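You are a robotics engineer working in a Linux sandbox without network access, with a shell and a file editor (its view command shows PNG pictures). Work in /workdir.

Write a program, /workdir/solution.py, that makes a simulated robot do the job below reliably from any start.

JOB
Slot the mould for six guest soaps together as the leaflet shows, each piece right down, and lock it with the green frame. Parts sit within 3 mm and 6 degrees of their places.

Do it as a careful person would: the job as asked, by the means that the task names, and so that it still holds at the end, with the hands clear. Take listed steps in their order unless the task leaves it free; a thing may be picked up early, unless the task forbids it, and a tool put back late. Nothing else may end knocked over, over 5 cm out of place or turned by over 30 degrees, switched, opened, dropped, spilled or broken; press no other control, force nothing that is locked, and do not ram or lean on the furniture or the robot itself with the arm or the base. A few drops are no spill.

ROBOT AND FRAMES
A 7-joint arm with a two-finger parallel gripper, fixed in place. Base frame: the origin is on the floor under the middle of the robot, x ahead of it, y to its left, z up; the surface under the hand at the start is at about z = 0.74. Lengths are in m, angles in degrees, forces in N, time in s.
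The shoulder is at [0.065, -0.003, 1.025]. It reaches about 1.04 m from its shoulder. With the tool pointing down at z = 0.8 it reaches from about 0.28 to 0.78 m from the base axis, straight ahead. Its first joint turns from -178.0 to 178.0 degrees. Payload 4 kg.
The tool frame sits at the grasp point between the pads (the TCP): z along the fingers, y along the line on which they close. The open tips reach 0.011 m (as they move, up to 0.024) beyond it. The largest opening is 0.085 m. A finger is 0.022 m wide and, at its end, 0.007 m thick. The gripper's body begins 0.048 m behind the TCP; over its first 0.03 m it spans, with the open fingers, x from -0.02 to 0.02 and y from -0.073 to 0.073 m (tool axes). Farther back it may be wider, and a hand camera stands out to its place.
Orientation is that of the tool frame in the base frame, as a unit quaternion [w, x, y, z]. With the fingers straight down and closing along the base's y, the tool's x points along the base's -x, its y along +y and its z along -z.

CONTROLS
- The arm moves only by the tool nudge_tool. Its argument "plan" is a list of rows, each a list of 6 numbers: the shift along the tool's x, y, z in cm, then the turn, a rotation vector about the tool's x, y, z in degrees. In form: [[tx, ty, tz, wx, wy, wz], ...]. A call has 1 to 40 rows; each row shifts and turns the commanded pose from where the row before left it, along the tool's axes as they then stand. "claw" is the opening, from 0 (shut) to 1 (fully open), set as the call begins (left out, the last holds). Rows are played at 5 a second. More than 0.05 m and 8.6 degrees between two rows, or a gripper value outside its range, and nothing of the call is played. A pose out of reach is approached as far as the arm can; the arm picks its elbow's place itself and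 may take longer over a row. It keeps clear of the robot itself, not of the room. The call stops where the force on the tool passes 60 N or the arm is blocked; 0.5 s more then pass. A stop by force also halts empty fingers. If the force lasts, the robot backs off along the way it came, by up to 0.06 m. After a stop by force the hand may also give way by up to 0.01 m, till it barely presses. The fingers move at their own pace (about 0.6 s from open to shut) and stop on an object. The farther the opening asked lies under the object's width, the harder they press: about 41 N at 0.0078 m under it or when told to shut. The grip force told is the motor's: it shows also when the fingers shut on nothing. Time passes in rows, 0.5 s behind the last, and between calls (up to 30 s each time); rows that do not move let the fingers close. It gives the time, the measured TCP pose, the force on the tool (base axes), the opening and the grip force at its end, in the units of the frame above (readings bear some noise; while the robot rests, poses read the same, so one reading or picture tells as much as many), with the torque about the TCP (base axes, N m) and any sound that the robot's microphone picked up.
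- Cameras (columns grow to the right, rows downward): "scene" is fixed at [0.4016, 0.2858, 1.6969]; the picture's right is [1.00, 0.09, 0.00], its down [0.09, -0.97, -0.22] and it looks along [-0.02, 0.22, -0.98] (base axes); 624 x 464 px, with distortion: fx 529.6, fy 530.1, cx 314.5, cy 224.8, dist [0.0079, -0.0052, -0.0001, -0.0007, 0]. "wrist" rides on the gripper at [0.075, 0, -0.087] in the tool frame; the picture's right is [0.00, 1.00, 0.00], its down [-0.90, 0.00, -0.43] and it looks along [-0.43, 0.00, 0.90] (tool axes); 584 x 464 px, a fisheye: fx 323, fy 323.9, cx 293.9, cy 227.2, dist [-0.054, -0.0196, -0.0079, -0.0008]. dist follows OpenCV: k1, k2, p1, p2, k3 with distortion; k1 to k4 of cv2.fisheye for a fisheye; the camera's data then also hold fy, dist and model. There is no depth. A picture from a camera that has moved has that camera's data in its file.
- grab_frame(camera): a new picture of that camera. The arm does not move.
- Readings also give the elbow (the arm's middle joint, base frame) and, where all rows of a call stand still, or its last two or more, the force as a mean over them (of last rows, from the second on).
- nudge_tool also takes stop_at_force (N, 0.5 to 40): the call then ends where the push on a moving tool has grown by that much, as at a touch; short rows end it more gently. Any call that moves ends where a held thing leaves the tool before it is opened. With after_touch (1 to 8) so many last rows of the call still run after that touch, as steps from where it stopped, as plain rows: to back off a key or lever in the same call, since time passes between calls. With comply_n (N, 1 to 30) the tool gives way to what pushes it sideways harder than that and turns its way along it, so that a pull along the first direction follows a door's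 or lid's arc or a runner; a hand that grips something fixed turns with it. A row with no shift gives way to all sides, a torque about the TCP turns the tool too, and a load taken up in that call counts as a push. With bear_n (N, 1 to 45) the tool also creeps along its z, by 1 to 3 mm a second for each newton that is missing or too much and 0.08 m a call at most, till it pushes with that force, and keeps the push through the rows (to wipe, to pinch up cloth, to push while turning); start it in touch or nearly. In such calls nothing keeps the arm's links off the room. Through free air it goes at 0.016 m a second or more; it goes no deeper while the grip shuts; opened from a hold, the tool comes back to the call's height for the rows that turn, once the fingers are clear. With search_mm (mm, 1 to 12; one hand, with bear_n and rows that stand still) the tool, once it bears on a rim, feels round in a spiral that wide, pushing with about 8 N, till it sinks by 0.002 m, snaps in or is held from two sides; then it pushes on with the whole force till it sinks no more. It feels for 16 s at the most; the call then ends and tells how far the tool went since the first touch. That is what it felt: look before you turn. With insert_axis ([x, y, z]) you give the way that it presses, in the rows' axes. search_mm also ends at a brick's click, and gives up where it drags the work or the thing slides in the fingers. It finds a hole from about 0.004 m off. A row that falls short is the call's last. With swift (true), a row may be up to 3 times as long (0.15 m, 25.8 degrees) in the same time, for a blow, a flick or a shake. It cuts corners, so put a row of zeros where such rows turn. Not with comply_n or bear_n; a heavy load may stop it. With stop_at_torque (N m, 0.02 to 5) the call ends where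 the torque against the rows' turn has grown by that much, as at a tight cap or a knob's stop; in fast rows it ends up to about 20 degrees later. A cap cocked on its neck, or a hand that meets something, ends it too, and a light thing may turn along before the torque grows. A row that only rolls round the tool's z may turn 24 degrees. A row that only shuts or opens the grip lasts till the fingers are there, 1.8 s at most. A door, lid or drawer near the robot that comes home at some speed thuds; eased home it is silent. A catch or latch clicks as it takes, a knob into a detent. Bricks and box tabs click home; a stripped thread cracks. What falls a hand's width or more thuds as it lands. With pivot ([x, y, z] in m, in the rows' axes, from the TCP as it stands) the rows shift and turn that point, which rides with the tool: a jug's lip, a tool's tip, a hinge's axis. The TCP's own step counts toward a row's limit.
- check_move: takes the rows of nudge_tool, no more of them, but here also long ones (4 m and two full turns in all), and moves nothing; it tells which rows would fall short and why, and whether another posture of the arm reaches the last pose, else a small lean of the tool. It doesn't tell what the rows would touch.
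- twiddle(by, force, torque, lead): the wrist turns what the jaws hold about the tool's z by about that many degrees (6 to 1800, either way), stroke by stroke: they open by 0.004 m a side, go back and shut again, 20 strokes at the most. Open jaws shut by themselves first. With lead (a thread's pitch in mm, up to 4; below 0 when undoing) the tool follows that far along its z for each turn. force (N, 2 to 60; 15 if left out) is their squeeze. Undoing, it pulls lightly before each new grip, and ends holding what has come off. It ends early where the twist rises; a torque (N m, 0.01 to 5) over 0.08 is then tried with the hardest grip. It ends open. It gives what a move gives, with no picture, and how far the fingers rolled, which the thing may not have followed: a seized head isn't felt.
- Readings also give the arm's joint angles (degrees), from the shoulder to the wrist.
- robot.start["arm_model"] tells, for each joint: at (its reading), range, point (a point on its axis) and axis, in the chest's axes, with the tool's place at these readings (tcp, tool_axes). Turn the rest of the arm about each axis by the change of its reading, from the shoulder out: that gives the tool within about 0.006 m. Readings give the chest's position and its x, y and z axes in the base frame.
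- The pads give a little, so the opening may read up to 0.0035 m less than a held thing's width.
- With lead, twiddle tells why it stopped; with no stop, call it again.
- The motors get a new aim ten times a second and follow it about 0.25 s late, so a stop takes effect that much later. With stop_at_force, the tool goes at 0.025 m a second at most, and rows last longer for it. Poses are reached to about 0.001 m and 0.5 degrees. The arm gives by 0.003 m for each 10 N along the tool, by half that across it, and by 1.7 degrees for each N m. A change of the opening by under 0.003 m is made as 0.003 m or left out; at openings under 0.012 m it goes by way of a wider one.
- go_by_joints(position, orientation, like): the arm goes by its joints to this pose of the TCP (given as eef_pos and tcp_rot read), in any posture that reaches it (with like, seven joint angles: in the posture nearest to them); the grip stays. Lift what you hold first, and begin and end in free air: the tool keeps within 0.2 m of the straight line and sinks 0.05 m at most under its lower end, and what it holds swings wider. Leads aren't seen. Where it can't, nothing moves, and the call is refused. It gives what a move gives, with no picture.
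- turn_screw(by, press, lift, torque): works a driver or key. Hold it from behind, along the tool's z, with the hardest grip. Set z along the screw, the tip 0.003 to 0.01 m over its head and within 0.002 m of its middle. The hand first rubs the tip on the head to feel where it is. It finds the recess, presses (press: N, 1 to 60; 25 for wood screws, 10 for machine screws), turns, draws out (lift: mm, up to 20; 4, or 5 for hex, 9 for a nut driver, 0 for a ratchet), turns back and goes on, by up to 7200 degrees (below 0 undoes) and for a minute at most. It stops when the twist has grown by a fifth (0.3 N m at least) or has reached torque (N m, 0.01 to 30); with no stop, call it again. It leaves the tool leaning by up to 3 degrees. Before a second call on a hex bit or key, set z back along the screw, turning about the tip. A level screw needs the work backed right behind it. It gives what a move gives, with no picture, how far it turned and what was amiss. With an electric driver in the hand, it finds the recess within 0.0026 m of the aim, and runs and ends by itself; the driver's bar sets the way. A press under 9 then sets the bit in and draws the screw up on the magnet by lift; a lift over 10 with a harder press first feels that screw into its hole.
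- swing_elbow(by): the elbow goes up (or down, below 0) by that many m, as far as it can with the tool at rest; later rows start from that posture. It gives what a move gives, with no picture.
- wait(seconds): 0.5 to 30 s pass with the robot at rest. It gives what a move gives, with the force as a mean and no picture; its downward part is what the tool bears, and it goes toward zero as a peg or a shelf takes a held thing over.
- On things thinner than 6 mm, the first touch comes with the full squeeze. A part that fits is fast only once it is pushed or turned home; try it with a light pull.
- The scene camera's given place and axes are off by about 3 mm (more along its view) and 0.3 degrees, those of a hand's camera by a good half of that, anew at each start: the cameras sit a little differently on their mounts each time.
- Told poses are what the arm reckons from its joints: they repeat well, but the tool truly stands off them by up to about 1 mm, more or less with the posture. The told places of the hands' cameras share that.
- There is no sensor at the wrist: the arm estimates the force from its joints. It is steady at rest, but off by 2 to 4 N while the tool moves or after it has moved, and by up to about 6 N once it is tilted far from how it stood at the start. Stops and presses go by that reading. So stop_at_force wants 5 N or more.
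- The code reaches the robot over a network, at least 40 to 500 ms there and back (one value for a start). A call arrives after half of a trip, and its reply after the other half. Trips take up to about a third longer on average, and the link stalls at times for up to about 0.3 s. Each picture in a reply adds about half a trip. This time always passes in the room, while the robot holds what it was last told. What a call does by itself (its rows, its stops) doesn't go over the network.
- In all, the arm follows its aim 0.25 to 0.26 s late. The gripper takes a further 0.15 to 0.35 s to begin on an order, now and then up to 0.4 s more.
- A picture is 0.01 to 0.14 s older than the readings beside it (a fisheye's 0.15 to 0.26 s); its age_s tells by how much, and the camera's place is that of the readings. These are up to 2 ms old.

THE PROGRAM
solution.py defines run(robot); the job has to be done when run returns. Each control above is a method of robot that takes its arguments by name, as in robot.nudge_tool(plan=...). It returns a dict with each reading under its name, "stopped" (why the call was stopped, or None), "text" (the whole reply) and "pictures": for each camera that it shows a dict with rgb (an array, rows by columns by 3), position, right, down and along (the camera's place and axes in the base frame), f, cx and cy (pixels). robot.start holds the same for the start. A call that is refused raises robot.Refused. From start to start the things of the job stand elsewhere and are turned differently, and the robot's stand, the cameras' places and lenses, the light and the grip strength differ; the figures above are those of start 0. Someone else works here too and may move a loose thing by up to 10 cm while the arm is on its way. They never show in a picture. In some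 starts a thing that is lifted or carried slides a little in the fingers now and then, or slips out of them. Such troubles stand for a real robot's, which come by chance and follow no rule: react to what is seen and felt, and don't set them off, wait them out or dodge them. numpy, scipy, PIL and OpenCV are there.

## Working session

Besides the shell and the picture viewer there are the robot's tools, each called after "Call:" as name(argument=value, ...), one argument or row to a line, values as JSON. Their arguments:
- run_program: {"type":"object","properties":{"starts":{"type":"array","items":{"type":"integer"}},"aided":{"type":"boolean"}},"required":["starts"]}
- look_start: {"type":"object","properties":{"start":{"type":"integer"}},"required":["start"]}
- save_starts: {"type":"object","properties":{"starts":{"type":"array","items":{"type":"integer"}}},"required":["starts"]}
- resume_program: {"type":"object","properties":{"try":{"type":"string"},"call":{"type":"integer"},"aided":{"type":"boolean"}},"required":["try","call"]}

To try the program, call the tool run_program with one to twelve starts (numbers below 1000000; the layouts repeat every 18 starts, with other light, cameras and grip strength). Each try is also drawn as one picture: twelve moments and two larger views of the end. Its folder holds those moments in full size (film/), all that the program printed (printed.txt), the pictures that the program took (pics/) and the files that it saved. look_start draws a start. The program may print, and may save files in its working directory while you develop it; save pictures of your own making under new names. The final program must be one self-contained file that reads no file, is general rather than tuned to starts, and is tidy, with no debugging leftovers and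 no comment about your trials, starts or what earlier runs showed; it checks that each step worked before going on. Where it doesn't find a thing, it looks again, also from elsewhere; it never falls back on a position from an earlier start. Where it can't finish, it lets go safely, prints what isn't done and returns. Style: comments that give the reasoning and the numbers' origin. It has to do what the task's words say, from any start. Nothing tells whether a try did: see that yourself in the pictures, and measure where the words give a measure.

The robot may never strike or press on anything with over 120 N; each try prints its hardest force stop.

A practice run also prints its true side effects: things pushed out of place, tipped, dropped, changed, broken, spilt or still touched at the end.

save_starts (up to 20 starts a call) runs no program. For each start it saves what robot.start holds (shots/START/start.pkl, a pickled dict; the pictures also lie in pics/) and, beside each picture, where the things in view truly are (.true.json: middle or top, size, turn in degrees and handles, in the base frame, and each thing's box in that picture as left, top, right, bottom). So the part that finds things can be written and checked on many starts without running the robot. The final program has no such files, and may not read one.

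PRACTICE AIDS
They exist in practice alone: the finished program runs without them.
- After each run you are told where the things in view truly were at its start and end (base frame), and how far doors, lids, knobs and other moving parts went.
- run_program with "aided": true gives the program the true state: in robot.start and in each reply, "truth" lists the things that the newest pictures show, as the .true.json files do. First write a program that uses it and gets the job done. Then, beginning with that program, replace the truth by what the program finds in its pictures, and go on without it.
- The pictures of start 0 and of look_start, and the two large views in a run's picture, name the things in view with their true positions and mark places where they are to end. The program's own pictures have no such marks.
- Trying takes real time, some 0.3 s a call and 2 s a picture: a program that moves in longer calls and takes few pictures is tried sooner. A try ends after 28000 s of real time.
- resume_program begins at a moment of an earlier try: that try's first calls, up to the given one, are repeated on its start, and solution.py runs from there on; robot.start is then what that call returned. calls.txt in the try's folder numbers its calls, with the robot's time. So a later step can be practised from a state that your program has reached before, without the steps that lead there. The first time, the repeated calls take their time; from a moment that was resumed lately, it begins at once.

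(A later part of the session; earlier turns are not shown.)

View /workdir/pics/a.png

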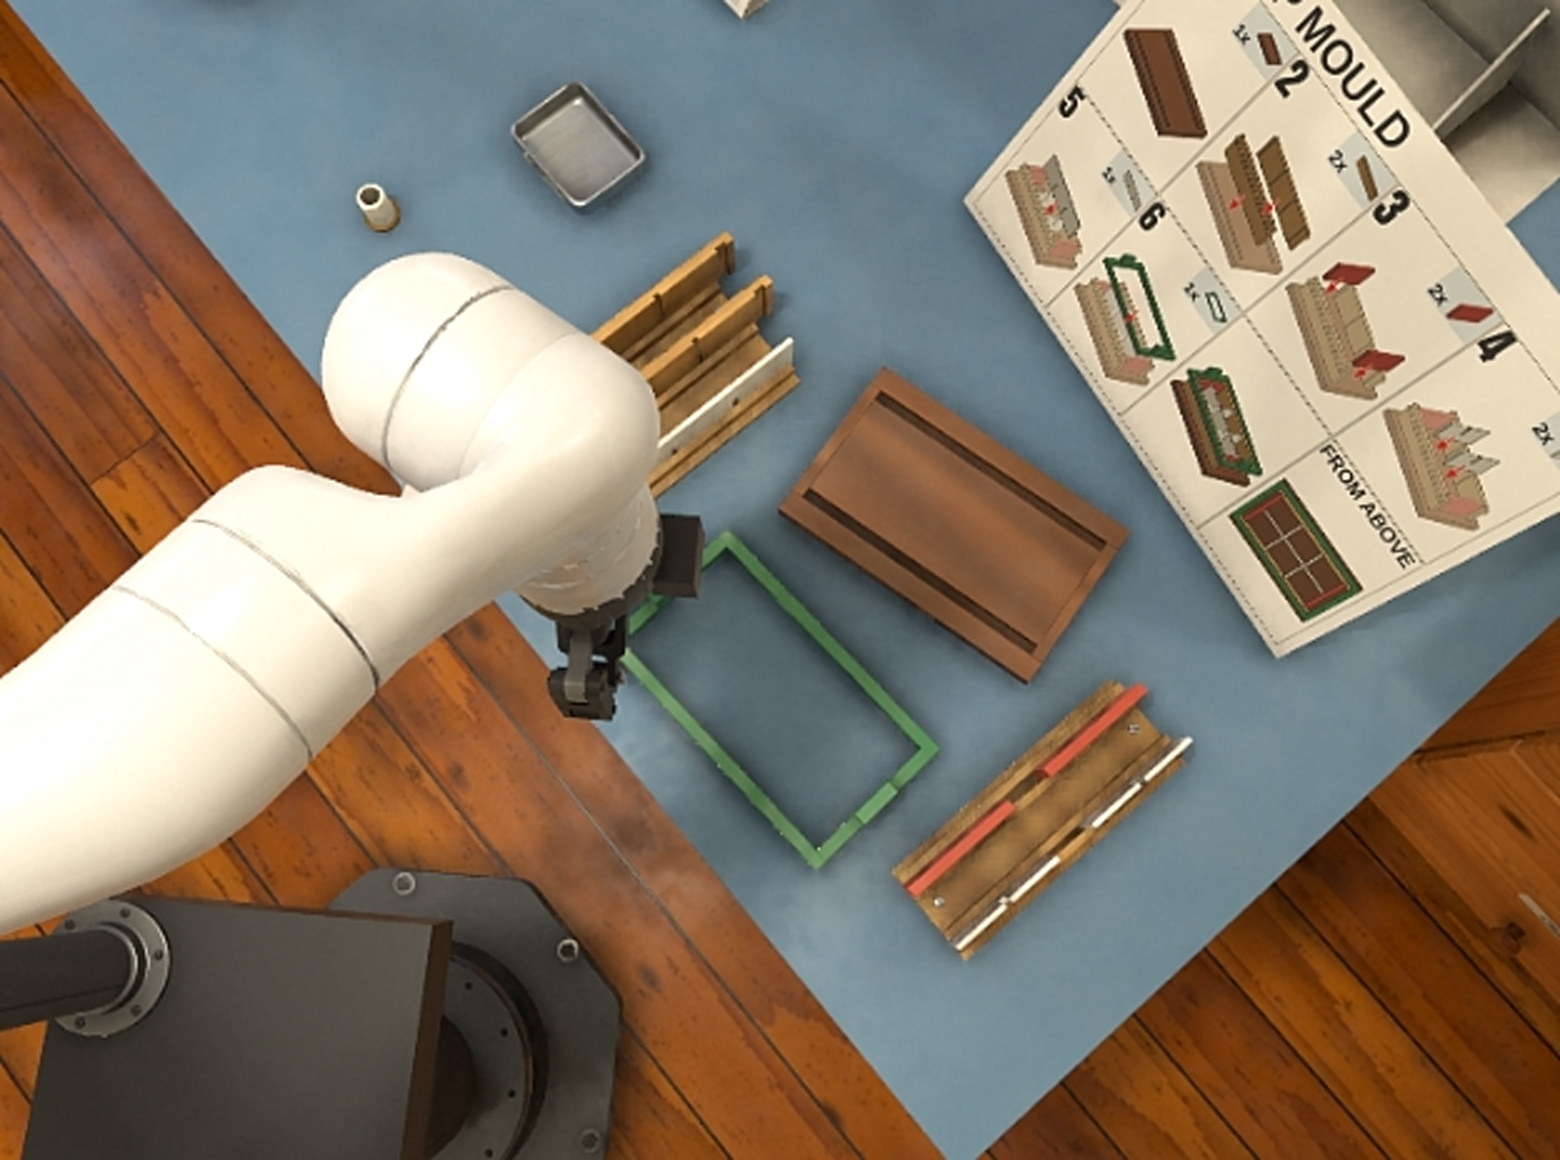

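View /workdir/pics/m0.png

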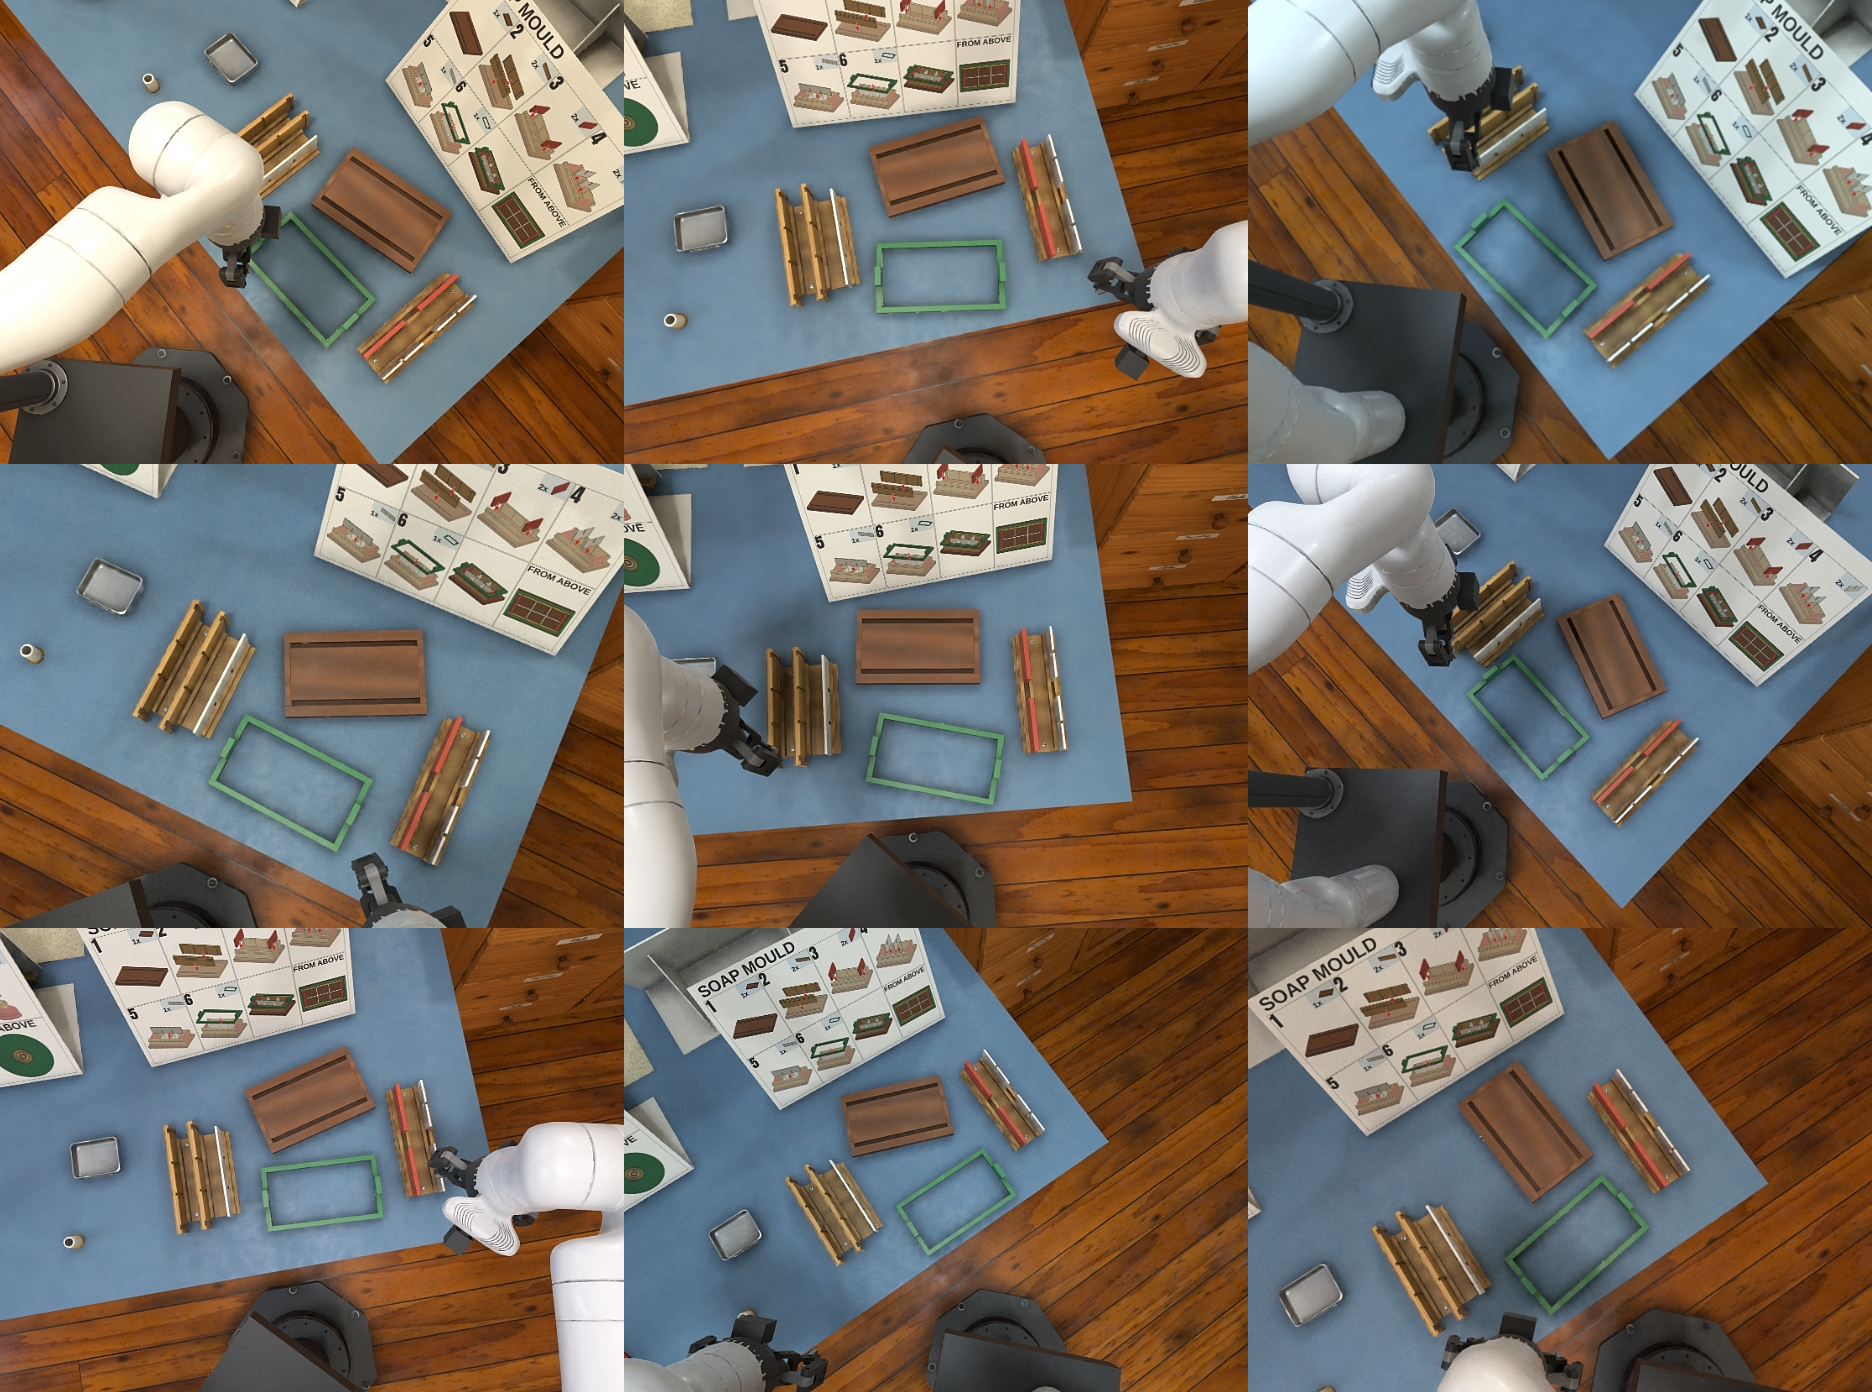

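View /workdir/pics/m1.png

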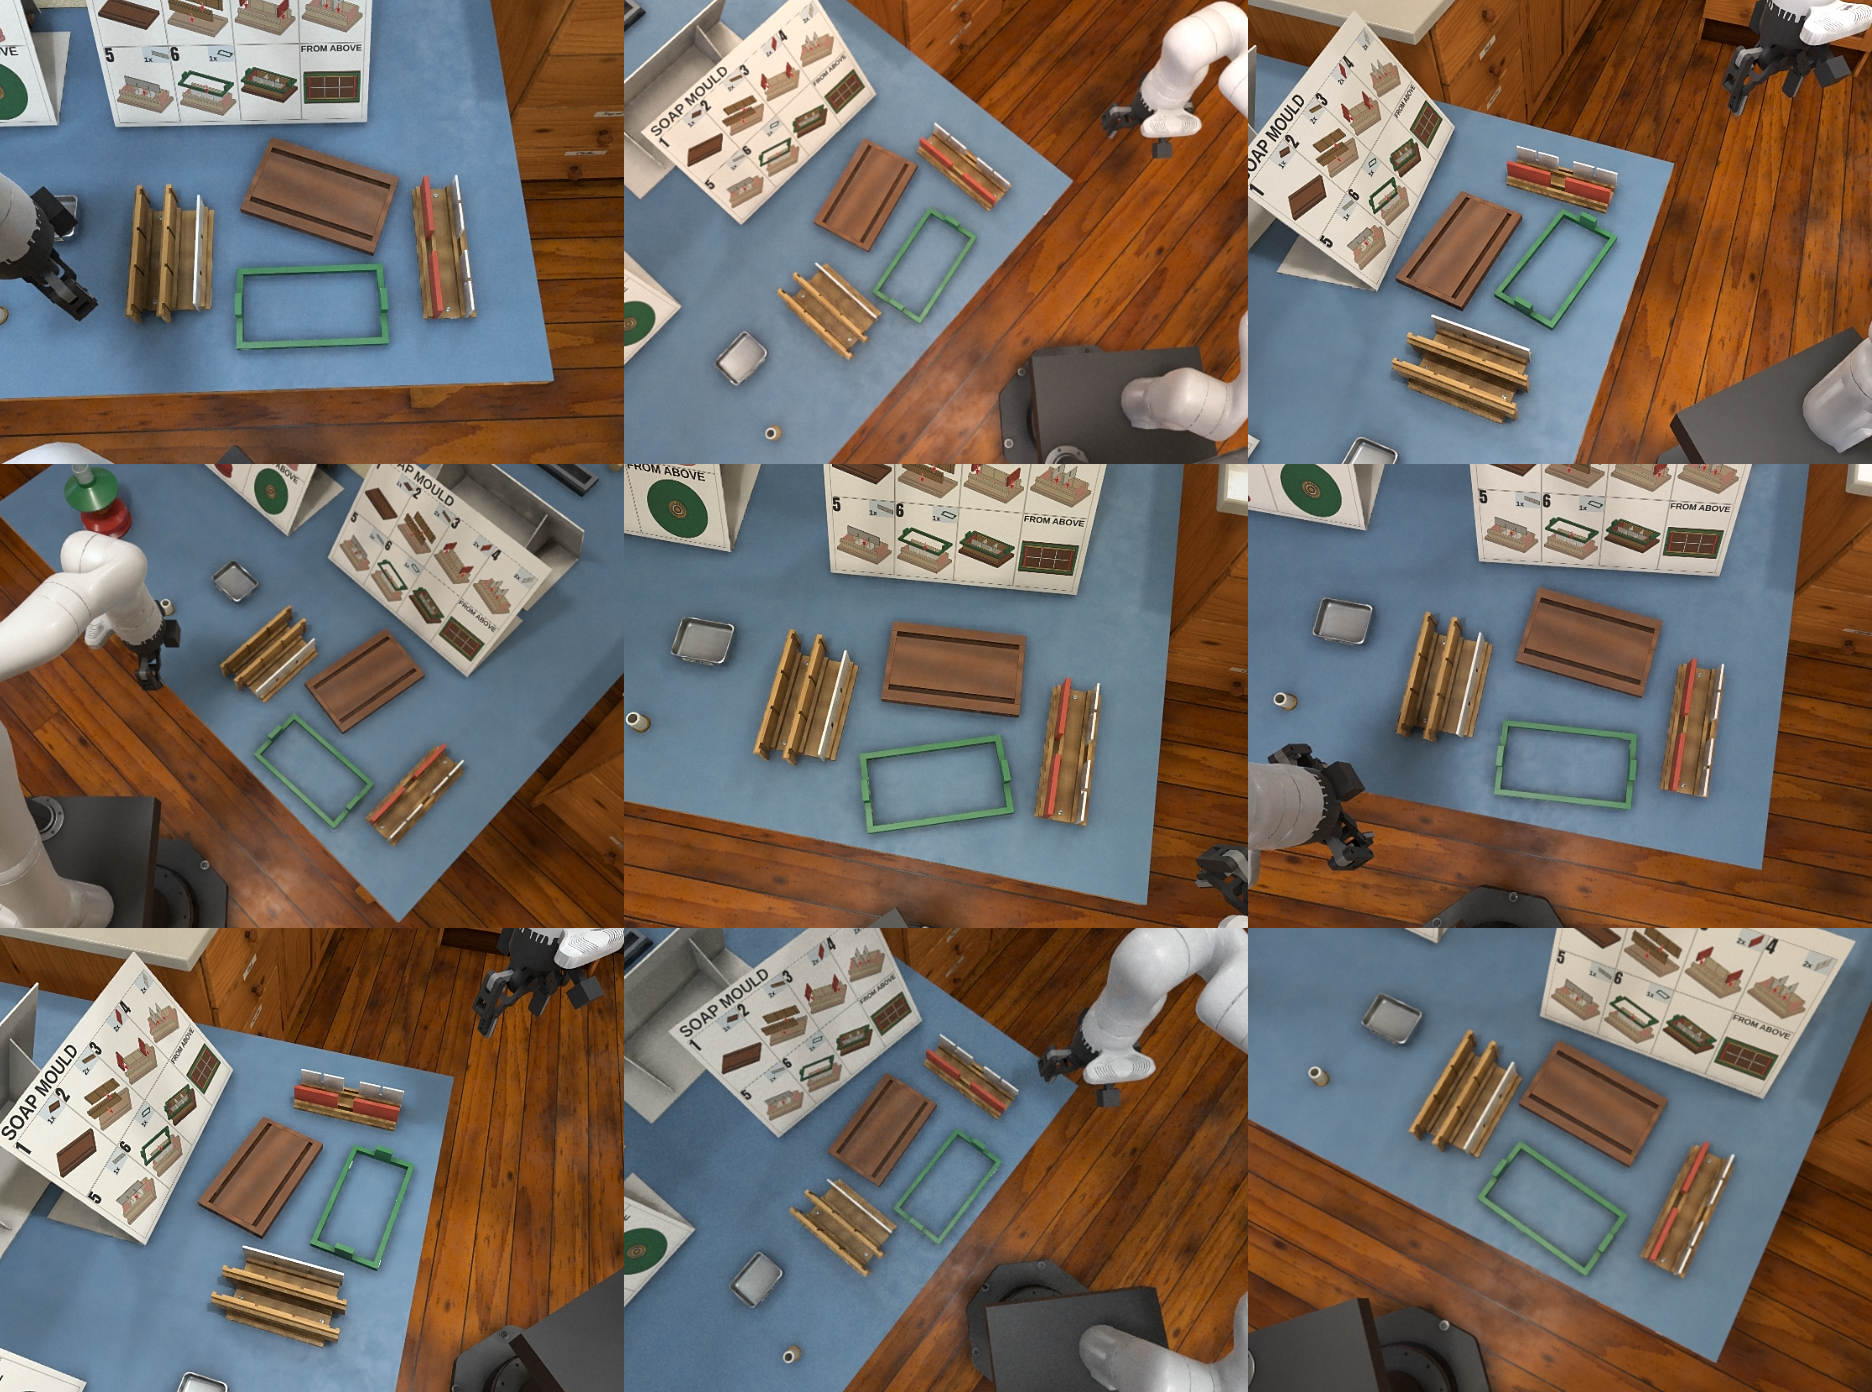

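```bash
cd /workdir; python3 -c "
import pickle,json,numpy as np
for i in range(18):
    d=pickle.load(open(f'shots/{i}/start.pkl','rb'))
    print(i,d['eef_pos'],d['tcp_rot'],d['joint angles'],d['chest position'],d['chest axes'][0], d['arm_model']['point'][1])
    print('   cam',d['pictures']['scene']['position'],d['pictures']['scene']['f'],d['pictures']['scene']['rgb'].shape,d['pictures']['wrist']['f'],d['pictures']['wrist']['rgb'].shape,d['pictures']['wrist']['model'],d['pictures']['wrist']['dist'])
    for t in json.load(open(f'shots/{i}/pics/000_scene.true.json'))['things']:
        print('     ',t['name'],t['centre'],t['size'],t['yaw'],round(np.hypot(*t['centre'][:2]),3), [k for k in t if k not in ('name','centre','size','yaw','tilt','foot_top_z','box')])
"
```

```text
0 [0.2975, 0.4177, 0.9857] [0.0, -0.001, 1.0, 0.0] [60.1, 26.1, -0.1, 83.9, 0.0, 70.0, 119.8] [0.0001, -0.0001, 1.0248] [1.0, 0.0004, 0.0] [0.0647, -0.0027, 0.0]
   cam [0.4016 0.2858 1.6969] 529.6 (464, 624, 3) 323.0 (464, 584, 3) fisheye [-0.054  -0.0196 -0.0079 -0.0008]
      mould base [0.506, 0.533, 0.748] [0.22, 0.136, 0.016] -31.0 0.735 []
      mould side [0.253, 0.652, 0.773] [0.2, 0.013, 0.055] -135.0 0.699 []
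      mould side [0.284, 0.621, 0.773] [0.2, 0.013, 0.055] -135.0 0.683 []
      mould end [0.52, 0.299, 0.769] [0.008, 0.09, 0.047] -45.0 0.6 []
      mould end [0.607, 0.385, 0.769] [0.008, 0.09, 0.047] -45.0 0.719 []
      short divider [0.553, 0.266, 0.769] [0.004, 0.09, 0.047] -45.0 0.614 []
      short divider [0.639, 0.352, 0.769] [0.004, 0.09, 0.047] -45.0 0.73 []
      long divider [0.317, 0.588, 0.77] [0.169, 0.004, 0.047] 45.0 0.668 []
      clamping frame [0.383, 0.394, 0.757] [0.222, 0.122, 0.034] -42.0 0.549 []
1 [0.4683, 0.1305, 0.9883] [-0.001, 0.0, 1.0, 0.0] [-15.0, 26.9, -48.4, 92.6, 21.0, 70.2, 142.4] [-0.0, 0.0001, 1.0248] [1.0, 0.0, 0.0] [0.0586, -0.0052, 0.0]
   cam [0.2813 0.3075 1.672 ] 532.8 (464, 624, 3) 323.0 (464, 584, 3) fisheye [-0.054  -0.0196 -0.0079 -0.0008]
      mould base [0.561, 0.492, 0.748] [0.22, 0.136, 0.016] -39.0 0.746 []
      mould side [0.289, 0.616, 0.773] [0.2, 0.013, 0.055] -135.0 0.68 []
      mould side [0.32, 0.585, 0.773] [0.2, 0.013, 0.055] -135.0 0.667 []
      mould end [0.556, 0.263, 0.769] [0.008, 0.09, 0.047] -45.0 0.615 []
      mould end [0.642, 0.349, 0.769] [0.008, 0.09, 0.047] -45.0 0.731 []
      short divider [0.588, 0.231, 0.769] [0.004, 0.09, 0.047] -45.0 0.632 []
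      short divider [0.675, 0.317, 0.769] [0.004, 0.09, 0.047] -45.0 0.746 []
      long divider [0.353, 0.552, 0.77] [0.169, 0.004, 0.047] 45.0 0.655 []
      clamping frame [0.395, 0.375, 0.757] [0.222, 0.122, 0.034] -55.0 0.545 []
2 [0.209, 0.383, 1.0457] [0.0, -0.002, 1.0, 0.0] [68.0, 14.6, -0.7, 89.5, 0.2, 75.8, 111.4] [-0.0001, -0.0001, 1.0247] [1.0, 0.0004, 0.0] [0.065, -0.002, 0.0]
   cam [0.347  0.0934 1.6969] 573.0 (464, 624, 3) 323.0 (464, 584, 3) fisheye [-0.054  -0.0196 -0.0079 -0.0008]
      mould base [0.395, 0.421, 0.748] [0.22, 0.136, 0.016] -57.0 0.577 []
      mould side [0.147, 0.546, 0.773] [0.2, 0.013, 0.055] -135.0 0.565 []
      mould side [0.178, 0.514, 0.773] [0.2, 0.013, 0.055] -135.0 0.544 []
      mould end [0.414, 0.192, 0.769] [0.008, 0.09, 0.047] -45.0 0.456 []
      mould end [0.501, 0.279, 0.769] [0.008, 0.09, 0.047] -45.0 0.573 []
      short divider [0.447, 0.16, 0.769] [0.004, 0.09, 0.047] -45.0 0.475 []
      short divider [0.533, 0.246, 0.769] [0.004, 0.09, 0.047] -45.0 0.587 []
      long divider [0.211, 0.482, 0.77] [0.169, 0.004, 0.047] 45.0 0.526 []
      clamping frame [0.265, 0.27, 0.757] [0.222, 0.122, 0.034] -38.0 0.378 []
3 [0.4869, 0.0876, 1.0888] [0.0, 0.0, 1.0, 0.0] [-27.4, 29.5, -66.2, 76.9, 26.7, 90.2, 144.4] [-0.0001, -0.0, 1.025] [1.0, 0.0004, 0.0] [0.0575, -0.0048, 0.0]
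   cam [0.4531 0.205  1.7391] 637.4 (464, 624, 3) 323.0 (464, 584, 3) fisheye [-0.054  -0.0196 -0.0079 -0.0008]
      mould base [0.59, 0.399, 0.748] [0.22, 0.136, 0.016] 161.0 0.712 []
      mould side [0.324, 0.51, 0.773] [0.2, 0.013, 0.055] -135.0 0.604 []
      mould side [0.355, 0.479, 0.773] [0.2, 0.013, 0.055] -135.0 0.596 []
      mould end [0.591, 0.157, 0.769] [0.008, 0.09, 0.047] -45.0 0.611 []
      mould end [0.677, 0.244, 0.769] [0.008, 0.09, 0.047] -45.0 0.72 []
      short divider [0.624, 0.125, 0.769] [0.004, 0.09, 0.047] -45.0 0.636 []
      short divider [0.71, 0.211, 0.769] [0.004, 0.09, 0.047] -45.0 0.741 []
      long divider [0.388, 0.446, 0.77] [0.169, 0.004, 0.047] 45.0 0.591 []
      clamping frame [0.439, 0.274, 0.757] [0.222, 0.122, 0.034] -47.0 0.517 []
4 [0.1972, 0.394, 1.0536] [0.0, 0.0, 1.0, 0.001] [70.4, 15.1, -0.2, 87.3, 0.1, 77.4, 109.3] [-0.0, 0.0002, 1.0247] [1.0, 0.0004, 0.0] [0.0651, -0.0018, 0.0]
   cam [0.2877 0.162  1.6988] 551.3 (464, 624, 3) 323.0 (464, 584, 3) fisheye [-0.054  -0.0196 -0.0079 -0.0008]
      mould base [0.467, 0.366, 0.748] [0.22, 0.136, 0.016] -49.0 0.593 []
      mould side [0.218, 0.475, 0.773] [0.2, 0.013, 0.055] -135.0 0.523 []
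      mould side [0.249, 0.444, 0.773] [0.2, 0.013, 0.055] -135.0 0.509 []
      mould end [0.485, 0.122, 0.769] [0.008, 0.09, 0.047] -45.0 0.5 []
      mould end [0.571, 0.208, 0.769] [0.008, 0.09, 0.047] -45.0 0.608 []
      short divider [0.518, 0.089, 0.769] [0.004, 0.09, 0.047] -45.0 0.526 []
      short divider [0.604, 0.176, 0.769] [0.004, 0.09, 0.047] -45.0 0.629 []
      long divider [0.282, 0.411, 0.77] [0.169, 0.004, 0.047] 45.0 0.498 []
      clamping frame [0.337, 0.212, 0.757] [0.222, 0.122, 0.034] 120.0 0.398 []
      scrap tray [0.162, 0.629, 0.751] [0.09, 0.07, 0.022] -45.0 0.65 []
      new wick [0.014, 0.566, 0.756] [0.028, 0.027, 0.032] -45.0 0.566 []
5 [0.2333, 0.3961, 1.0457] [0.0, 0.0, 1.0, 0.0] [65.3, 17.5, -1.2, 85.6, 0.4, 76.9, 113.5] [0.0001, 0.0002, 1.0246] [1.0, 0.0, 0.0] [0.0649, -0.0022, 0.0]
   cam [0.3861 0.1541 1.6973] 502.1 (464, 624, 3) 323.0 (464, 584, 3) fisheye [-0.054  -0.0196 -0.0079 -0.0008]
      mould base [0.482, 0.445, 0.748] [0.22, 0.136, 0.016] 115.0 0.656 []
      mould side [0.218, 0.546, 0.773] [0.2, 0.013, 0.055] -135.0 0.588 []
      mould side [0.249, 0.514, 0.773] [0.2, 0.013, 0.055] -135.0 0.571 []
      mould end [0.485, 0.192, 0.769] [0.008, 0.09, 0.047] -45.0 0.522 []
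      mould end [0.571, 0.279, 0.769] [0.008, 0.09, 0.047] -45.0 0.636 []
      short divider [0.518, 0.16, 0.769] [0.004, 0.09, 0.047] -45.0 0.542 []
      short divider [0.604, 0.246, 0.769] [0.004, 0.09, 0.047] -45.0 0.652 []
      long divider [0.282, 0.482, 0.77] [0.169, 0.004, 0.047] 45.0 0.558 []
      clamping frame [0.323, 0.321, 0.757] [0.222, 0.122, 0.034] -47.0 0.455 []
      scrap tray [0.163, 0.7, 0.751] [0.09, 0.07, 0.022] -45.0 0.719 []
      new wick [0.014, 0.636, 0.756] [0.028, 0.027, 0.032] -45.0 0.636 []
6 [0.5392, 0.0671, 0.9947] [0.0, -0.001, 1.0, 0.0] [-23.0, 36.3, -54.5, 80.8, 29.5, 77.9, 147.8] [-0.0001, 0.0001, 1.0248] [1.0, 0.0004, 0.0] [0.0579, -0.005, 0.0]
   cam [0.3767 0.223  1.7054] 500.3 (464, 624, 3) 323.0 (464, 584, 3) fisheye [-0.054  -0.0196 -0.0079 -0.0008]
      mould base [0.563, 0.363, 0.748] [0.22, 0.136, 0.016] -30.0 0.67 []
      mould side [0.289, 0.475, 0.773] [0.2, 0.013, 0.055] -135.0 0.556 []
      mould side [0.32, 0.444, 0.773] [0.2, 0.013, 0.055] -135.0 0.547 []
      mould end [0.556, 0.122, 0.769] [0.008, 0.09, 0.047] -45.0 0.569 []
      mould end [0.642, 0.208, 0.769] [0.008, 0.09, 0.047] -45.0 0.675 []
      short divider [0.588, 0.089, 0.769] [0.004, 0.09, 0.047] -45.0 0.595 []
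      short divider [0.675, 0.176, 0.769] [0.004, 0.09, 0.047] -45.0 0.698 []
      long divider [0.353, 0.411, 0.77] [0.169, 0.004, 0.047] 45.0 0.542 []
      clamping frame [0.428, 0.239, 0.757] [0.222, 0.122, 0.034] -48.0 0.49 []
7 [0.1492, 0.4348, 1.0791] [0.0, -0.001, 1.0, 0.0] [78.4, 18.2, 0.3, 78.3, -0.1, 83.5, 101.9] [0.0001, 0.0001, 1.0245] [1.0, 0.0004, 0.0] [0.0653, -0.0011, 0.0]
   cam [0.3    0.2552 1.7121] 465.0 (464, 624, 3) 323.0 (464, 584, 3) fisheye [-0.054  -0.0196 -0.0079 -0.0008]
      mould base [0.577, 0.401, 0.748] [0.22, 0.136, 0.016] -66.0 0.703 []
      mould side [0.324, 0.51, 0.773] [0.2, 0.013, 0.055] -135.0 0.604 []
      mould side [0.355, 0.479, 0.773] [0.2, 0.013, 0.055] -135.0 0.596 []
      mould end [0.591, 0.157, 0.769] [0.008, 0.09, 0.047] -45.0 0.611 []
      mould end [0.677, 0.244, 0.769] [0.008, 0.09, 0.047] -45.0 0.72 []
      short divider [0.624, 0.125, 0.769] [0.004, 0.09, 0.047] -45.0 0.636 []
      short divider [0.71, 0.211, 0.769] [0.004, 0.09, 0.047] -45.0 0.741 []
      long divider [0.388, 0.446, 0.77] [0.169, 0.004, 0.047] 45.0 0.591 []
      clamping frame [0.421, 0.242, 0.757] [0.222, 0.122, 0.034] -45.0 0.486 []
      new wick [0.12, 0.601, 0.756] [0.028, 0.027, 0.032] -45.0 0.613 []
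      scrap tray [0.268, 0.665, 0.751] [0.09, 0.07, 0.022] -45.0 0.717 []
8 [0.1839, 0.4049, 1.0338] [0.0, 0.001, 1.0, 0.0] [73.2, 16.6, 0.5, 89.0, -0.1, 74.4, 107.3] [-0.0001, 0.0001, 1.0249] [1.0, 0.0004, 0.0] [0.0651, -0.0016, 0.0]
   cam [0.2932 0.3784 1.7036] 558.1 (464, 624, 3) 323.0 (464, 584, 3) fisheye [-0.054  -0.0196 -0.0079 -0.0008]
      mould base [0.507, 0.486, 0.748] [0.22, 0.136, 0.016] -130.0 0.702 []
      mould side [0.218, 0.616, 0.773] [0.2, 0.013, 0.055] -135.0 0.653 []
      mould side [0.249, 0.585, 0.773] [0.2, 0.013, 0.055] -135.0 0.636 []
      mould end [0.485, 0.263, 0.769] [0.008, 0.09, 0.047] -45.0 0.552 []
      mould end [0.571, 0.35, 0.769] [0.008, 0.09, 0.047] -45.0 0.67 []
      short divider [0.518, 0.231, 0.769] [0.004, 0.09, 0.047] -45.0 0.567 []
      short divider [0.604, 0.317, 0.769] [0.004, 0.09, 0.047] -45.0 0.682 []
      long divider [0.282, 0.552, 0.77] [0.169, 0.004, 0.047] 45.0 0.62 []
      clamping frame [0.333, 0.357, 0.757] [0.222, 0.122, 0.034] -38.0 0.488 []
      new wick [0.014, 0.707, 0.756] [0.028, 0.027, 0.032] -45.0 0.707 []
9 [0.1652, 0.4436, 1.0165] [0.0, 0.001, 1.0, 0.0] [77.0, 21.6, 0.7, 85.1, -0.3, 73.3, 103.7] [0.0, -0.0001, 1.0248] [1.0, 0.0, 0.0] [0.0652, -0.0012, 0.0]
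   cam [0.2014 0.1013 1.6742] 637.4 (464, 624, 3) 323.0 (464, 584, 3) fisheye [-0.054  -0.0196 -0.0079 -0.0008]
      mould base [0.519, 0.385, 0.748] [0.22, 0.136, 0.016] -66.0 0.646 []
      mould side [0.253, 0.51, 0.773] [0.2, 0.013, 0.055] -135.0 0.569 []
      mould side [0.285, 0.479, 0.773] [0.2, 0.013, 0.055] -135.0 0.557 []
      mould end [0.52, 0.157, 0.769] [0.008, 0.09, 0.047] -45.0 0.543 []
      mould end [0.607, 0.243, 0.769] [0.008, 0.09, 0.047] -45.0 0.654 []
      short divider [0.553, 0.124, 0.769] [0.004, 0.09, 0.047] -45.0 0.567 []
      short divider [0.639, 0.211, 0.769] [0.004, 0.09, 0.047] -45.0 0.673 []
      long divider [0.317, 0.446, 0.77] [0.169, 0.004, 0.047] 45.0 0.547 []
      clamping frame [0.377, 0.272, 0.757] [0.222, 0.122, 0.034] -45.0 0.465 []
      new wick [0.049, 0.601, 0.756] [0.028, 0.027, 0.032] -45.0 0.603 []
      scrap tray [0.198, 0.665, 0.751] [0.09, 0.07, 0.022] -45.0 0.694 []
10 [0.5431, 0.0213, 0.9976] [0.0, 0.0, 1.0, 0.0] [-27.7, 35.4, -52.7, 80.5, 28.1, 77.7, 154.3] [0.0, -0.0, 1.0248] [1.0, 0.0004, 0.0] [0.0575, -0.0048, 0.0]
   cam [0.0954 0.4143 2.0786] 637.4 (464, 624, 3) 323.0 (464, 584, 3) fisheye [-0.054  -0.0196 -0.0079 -0.0008]
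      mould base [0.533, 0.543, 0.748] [0.22, 0.136, 0.016] -32.0 0.761 []
      mould side [0.253, 0.652, 0.773] [0.2, 0.013, 0.055] -135.0 0.699 []
      mould side [0.284, 0.621, 0.773] [0.2, 0.013, 0.055] -135.0 0.683 []
      mould end [0.52, 0.299, 0.769] [0.008, 0.09, 0.047] -45.0 0.6 []
      mould end [0.607, 0.385, 0.769] [0.008, 0.09, 0.047] -45.0 0.719 []
      short divider [0.553, 0.266, 0.769] [0.004, 0.09, 0.047] -45.0 0.614 []
      short divider [0.639, 0.352, 0.769] [0.004, 0.09, 0.047] -45.0 0.73 []
      long divider [0.317, 0.588, 0.77] [0.169, 0.004, 0.047] 45.0 0.668 []
      clamping frame [0.369, 0.424, 0.757] [0.222, 0.122, 0.034] -37.0 0.562 []
11 [0.4231, -0.0232, 1.0705] [0.001, 0.0, 1.0, 0.0] [116.3, -38.6, 77.6, 95.4, 37.7, 93.3, 140.7] [-0.0001, 0.0, 1.0249] [1.0, 0.0004, 0.0] [0.0648, 0.0024, 0.0]
   cam [-0.0024  0.4813  1.5755] 539.6 (464, 624, 3) 323.0 (464, 584, 3) fisheye [-0.054  -0.0196 -0.0079 -0.0008]
      mould base [0.586, 0.417, 0.748] [0.22, 0.136, 0.016] -50.0 0.719 []
      mould side [0.324, 0.51, 0.773] [0.2, 0.013, 0.055] -135.0 0.604 []
      mould side [0.355, 0.479, 0.773] [0.2, 0.013, 0.055] -135.0 0.596 []
      mould end [0.591, 0.157, 0.769] [0.008, 0.09, 0.047] -45.0 0.611 []
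      mould end [0.677, 0.244, 0.769] [0.008, 0.09, 0.047] -45.0 0.72 []
      short divider [0.624, 0.125, 0.769] [0.004, 0.09, 0.047] -45.0 0.636 []
      short divider [0.71, 0.211, 0.769] [0.004, 0.09, 0.047] -45.0 0.741 []
      long divider [0.388, 0.446, 0.77] [0.169, 0.004, 0.047] 45.0 0.591 []
      clamping frame [0.476, 0.272, 0.757] [0.222, 0.122, 0.034] 123.0 0.548 []
12 [0.2129, 0.4078, 0.9916] [0.001, -0.001, 1.0, 0.001] [65.5, 20.2, -5.3, 92.1, 2.1, 67.6, 108.8] [-0.0001, 0.0, 1.0248] [1.0, 0.0004, 0.0] [0.0649, -0.0022, 0.0]
   cam [ 0.4895 -0.0395  2.0157] 637.4 (464, 624, 3) 323.0 (464, 584, 3) fisheye [-0.054  -0.0196 -0.0079 -0.0008]
      mould base [0.591, 0.466, 0.748] [0.22, 0.136, 0.016] -144.0 0.753 []
      mould side [0.359, 0.546, 0.773] [0.2, 0.013, 0.055] -135.0 0.653 []
      mould side [0.39, 0.515, 0.773] [0.2, 0.013, 0.055] -135.0 0.646 []
      mould end [0.626, 0.193, 0.769] [0.008, 0.09, 0.047] -45.0 0.655 []
      mould end [0.713, 0.279, 0.769] [0.008, 0.09, 0.047] -45.0 0.766 []
      short divider [0.659, 0.16, 0.769] [0.004, 0.09, 0.047] -45.0 0.678 []
      short divider [0.745, 0.246, 0.769] [0.004, 0.09, 0.047] -45.0 0.785 []
      long divider [0.423, 0.482, 0.77] [0.169, 0.004, 0.047] 45.0 0.641 []
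      clamping frame [0.482, 0.27, 0.757] [0.222, 0.122, 0.034] -42.0 0.552 []
      new wick [0.155, 0.636, 0.756] [0.028, 0.027, 0.032] -45.0 0.655 []
      scrap tray [0.304, 0.7, 0.751] [0.09, 0.07, 0.022] -45.0 0.763 []
13 [0.451, 0.0093, 1.0596] [0.002, 0.0, 1.0, 0.0] [126.9, -43.5, 79.1, 92.7, 42.9, 95.4, 133.2] [-0.0001, -0.0001, 1.0248] [1.0, 0.0004, 0.0] [0.0643, 0.0032, 0.0]
   cam [0.2134 0.1819 1.7271] 637.4 (464, 624, 3) 323.0 (464, 584, 3) fisheye [-0.054  -0.0196 -0.0079 -0.0008]
      mould base [0.441, 0.47, 0.748] [0.22, 0.136, 0.016] -41.0 0.645 []
      mould side [0.183, 0.581, 0.773] [0.2, 0.013, 0.055] -135.0 0.609 []
      mould side [0.214, 0.55, 0.773] [0.2, 0.013, 0.055] -135.0 0.59 []
      mould end [0.45, 0.228, 0.769] [0.008, 0.09, 0.047] -45.0 0.504 []
      mould end [0.536, 0.314, 0.769] [0.008, 0.09, 0.047] -45.0 0.621 []
      short divider [0.482, 0.195, 0.769] [0.004, 0.09, 0.047] -45.0 0.52 []
      short divider [0.568, 0.282, 0.769] [0.004, 0.09, 0.047] -45.0 0.634 []
      long divider [0.247, 0.517, 0.77] [0.169, 0.004, 0.047] 45.0 0.573 []
      clamping frame [0.311, 0.332, 0.757] [0.222, 0.122, 0.034] 154.0 0.455 []
14 [0.1937, 0.4173, 1.0065] [0.0, 0.0, 1.0, 0.0] [71.9, 19.7, -0.2, 89.8, 0.1, 70.5, 107.9] [0.0, 0.0, 1.0249] [1.0, 0.0004, 0.0] [0.0651, -0.0017, 0.0]
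   cam [0.4062 0.2799 1.69  ] 576.5 (464, 624, 3) 323.0 (464, 584, 3) fisheye [-0.054  -0.0196 -0.0079 -0.0008]
      mould base [0.594, 0.474, 0.748] [0.22, 0.136, 0.016] -50.0 0.76 []
      mould side [0.324, 0.581, 0.773] [0.2, 0.013, 0.055] -135.0 0.665 []
      mould side [0.355, 0.55, 0.773] [0.2, 0.013, 0.055] -135.0 0.655 []
      mould end [0.591, 0.228, 0.769] [0.008, 0.09, 0.047] -45.0 0.633 []
      mould end [0.677, 0.314, 0.769] [0.008, 0.09, 0.047] -45.0 0.746 []
      short divider [0.624, 0.195, 0.769] [0.004, 0.09, 0.047] -45.0 0.654 []
      short divider [0.71, 0.282, 0.769] [0.004, 0.09, 0.047] -45.0 0.764 []
      long divider [0.388, 0.517, 0.77] [0.169, 0.004, 0.047] 45.0 0.646 []
      clamping frame [0.445, 0.326, 0.757] [0.222, 0.122, 0.034] -40.0 0.552 []
      new wick [0.12, 0.672, 0.756] [0.028, 0.027, 0.032] -45.0 0.683 []
      scrap tray [0.268, 0.735, 0.751] [0.09, 0.07, 0.022] -45.0 0.782 []
15 [0.4916, 0.0859, 1.0699] [0.0, 0.0, 1.0, 0.0] [-26.0, 29.0, -61.9, 79.1, 25.4, 86.6, 145.9] [0.0001, -0.0001, 1.0248] [1.0, 0.0004, 0.0] [0.0576, -0.0048, 0.0]
   cam [0.13   0.5956 1.5712] 513.3 (464, 624, 3) 323.0 (464, 584, 3) fisheye [-0.054  -0.0196 -0.0079 -0.0008]
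      mould base [0.617, 0.445, 0.748] [0.22, 0.136, 0.016] -58.0 0.761 []
      mould side [0.359, 0.546, 0.773] [0.2, 0.013, 0.055] -135.0 0.653 []
      mould side [0.39, 0.515, 0.773] [0.2, 0.013, 0.055] -135.0 0.646 []
      mould end [0.626, 0.193, 0.769] [0.008, 0.09, 0.047] -45.0 0.655 []
      mould end [0.713, 0.279, 0.769] [0.008, 0.09, 0.047] -45.0 0.766 []
      short divider [0.659, 0.16, 0.769] [0.004, 0.09, 0.047] -45.0 0.678 []
      short divider [0.745, 0.246, 0.769] [0.004, 0.09, 0.047] -45.0 0.785 []
      long divider [0.423, 0.482, 0.77] [0.169, 0.004, 0.047] 45.0 0.641 []
      clamping frame [0.474, 0.311, 0.757] [0.222, 0.122, 0.034] -51.0 0.567 []
16 [0.5423, 0.0328, 0.9794] [0.0, -0.001, 1.0, 0.0] [-26.9, 36.8, -53.7, 82.7, 29.9, 75.4, 151.3] [-0.0, 0.0001, 1.0247] [1.0, 0.0004, 0.0] [0.0576, -0.0048, 0.0]
   cam [0.2611 0.3005 1.6814] 444.5 (464, 624, 3) 323.0 (464, 584, 3) fisheye [-0.054  -0.0196 -0.0079 -0.0008]
      mould base [0.556, 0.389, 0.748] [0.22, 0.136, 0.016] -40.0 0.679 []
      mould side [0.324, 0.51, 0.773] [0.2, 0.013, 0.055] -135.0 0.604 []
      mould side [0.355, 0.479, 0.773] [0.2, 0.013, 0.055] -135.0 0.596 []
      mould end [0.591, 0.157, 0.769] [0.008, 0.09, 0.047] -45.0 0.611 []
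      mould end [0.677, 0.244, 0.769] [0.008, 0.09, 0.047] -45.0 0.72 []
      short divider [0.624, 0.125, 0.769] [0.004, 0.09, 0.047] -45.0 0.636 []
      short divider [0.71, 0.211, 0.769] [0.004, 0.09, 0.047] -45.0 0.741 []
      long divider [0.388, 0.446, 0.77] [0.169, 0.004, 0.047] 45.0 0.591 []
      clamping frame [0.416, 0.262, 0.757] [0.222, 0.122, 0.034] -44.0 0.492 []
17 [0.5273, -0.1324, 0.9857] [0.0, 0.0, 1.0, 0.0] [10.5, 30.5, 42.9, 83.9, -21.1, 73.8, -145.6] [0.0, 0.0, 1.0247] [1.0, 0.0, 0.0] [0.061, -0.0053, 0.0]
   cam [0.4814 0.106  1.7639] 615.1 (464, 624, 3) 323.0 (464, 584, 3) fisheye [-0.054  -0.0196 -0.0079 -0.0008]
      mould base [0.631, 0.41, 0.748] [0.22, 0.136, 0.016] -49.0 0.753 []
      mould side [0.395, 0.51, 0.773] [0.2, 0.013, 0.055] -135.0 0.645 []
      mould side [0.426, 0.479, 0.773] [0.2, 0.013, 0.055] -135.0 0.641 []
      mould end [0.662, 0.157, 0.769] [0.008, 0.09, 0.047] -45.0 0.68 []
      mould end [0.748, 0.243, 0.769] [0.008, 0.09, 0.047] -45.0 0.786 []
      short divider [0.694, 0.124, 0.769] [0.004, 0.09, 0.047] -45.0 0.705 []
      short divider [0.781, 0.211, 0.769] [0.004, 0.09, 0.047] -45.0 0.809 []
      long divider [0.459, 0.446, 0.77] [0.169, 0.004, 0.047] 45.0 0.64 []
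      clamping frame [0.507, 0.258, 0.757] [0.222, 0.122, 0.034] -53.0 0.569 []
```

Call:
look_start(
  start=9,
)

```text
clock: 0.0
eef_pos: [0.1652, 0.4436, 1.0165]
tcp_rot: [0.0, 0.001, 1.0, 0.0]
wrist_force: [0.0, 0.0, 0.0]
wrist_torque: [0.0, 0.0, 0.0]
width: 0.0852
grip_force: 0.1
joint angles: [77.0, 21.6, 0.7, 85.1, -0.3, 73.3, 103.7]
elbow: [0.1001, 0.15, 1.4159]
chest position: [0.0, -0.0001, 1.0248]
chest axes: [[1.0, 0.0, 0.0], [0.0, 1.0, 0.0], [0.0, 0.0, 1.0]]
pictures: runs/002_start9/pics/000_scene.png, runs/002_start9/pics/000_wrist.png
```

View /workdir/runs/002_start9/pics/000_scene.png

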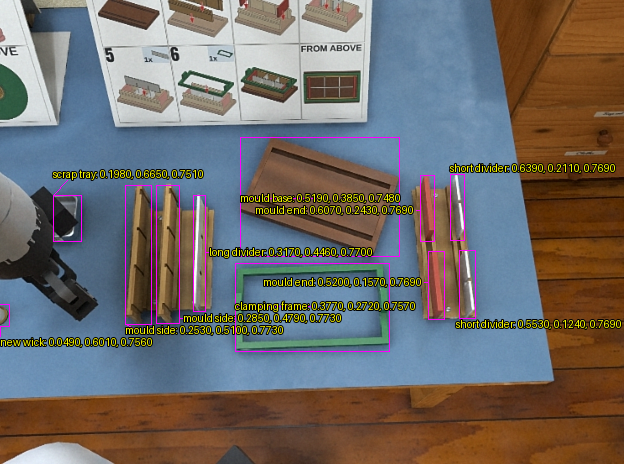

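```bash
cd /workdir; python3 -c "
import cv2,numpy as np
ims=[cv2.imread(f'shots/{i}/pics/000_wrist.png') for i in range(18)]
cv2.imwrite('pics/m0.png',np.vstack([np.hstack(ims[r*3:r*3+3]) for r in range(3)]))
a=cv2.imread('shots/15/pics/000_scene.png')[0:330,0:260]
b=cv2.imread('shots/9/pics/000_scene.png')[0:140,90:390]
cv2.imwrite('pics/a.png',cv2.resize(a,None,fx=4,fy=4,interpolation=cv2.INTER_CUBIC))
cv2.imwrite('pics/b.png',cv2.resize(b,None,fx=5,fy=5,interpolation=cv2.INTER_CUBIC))
"
```

```text
(no output)
```

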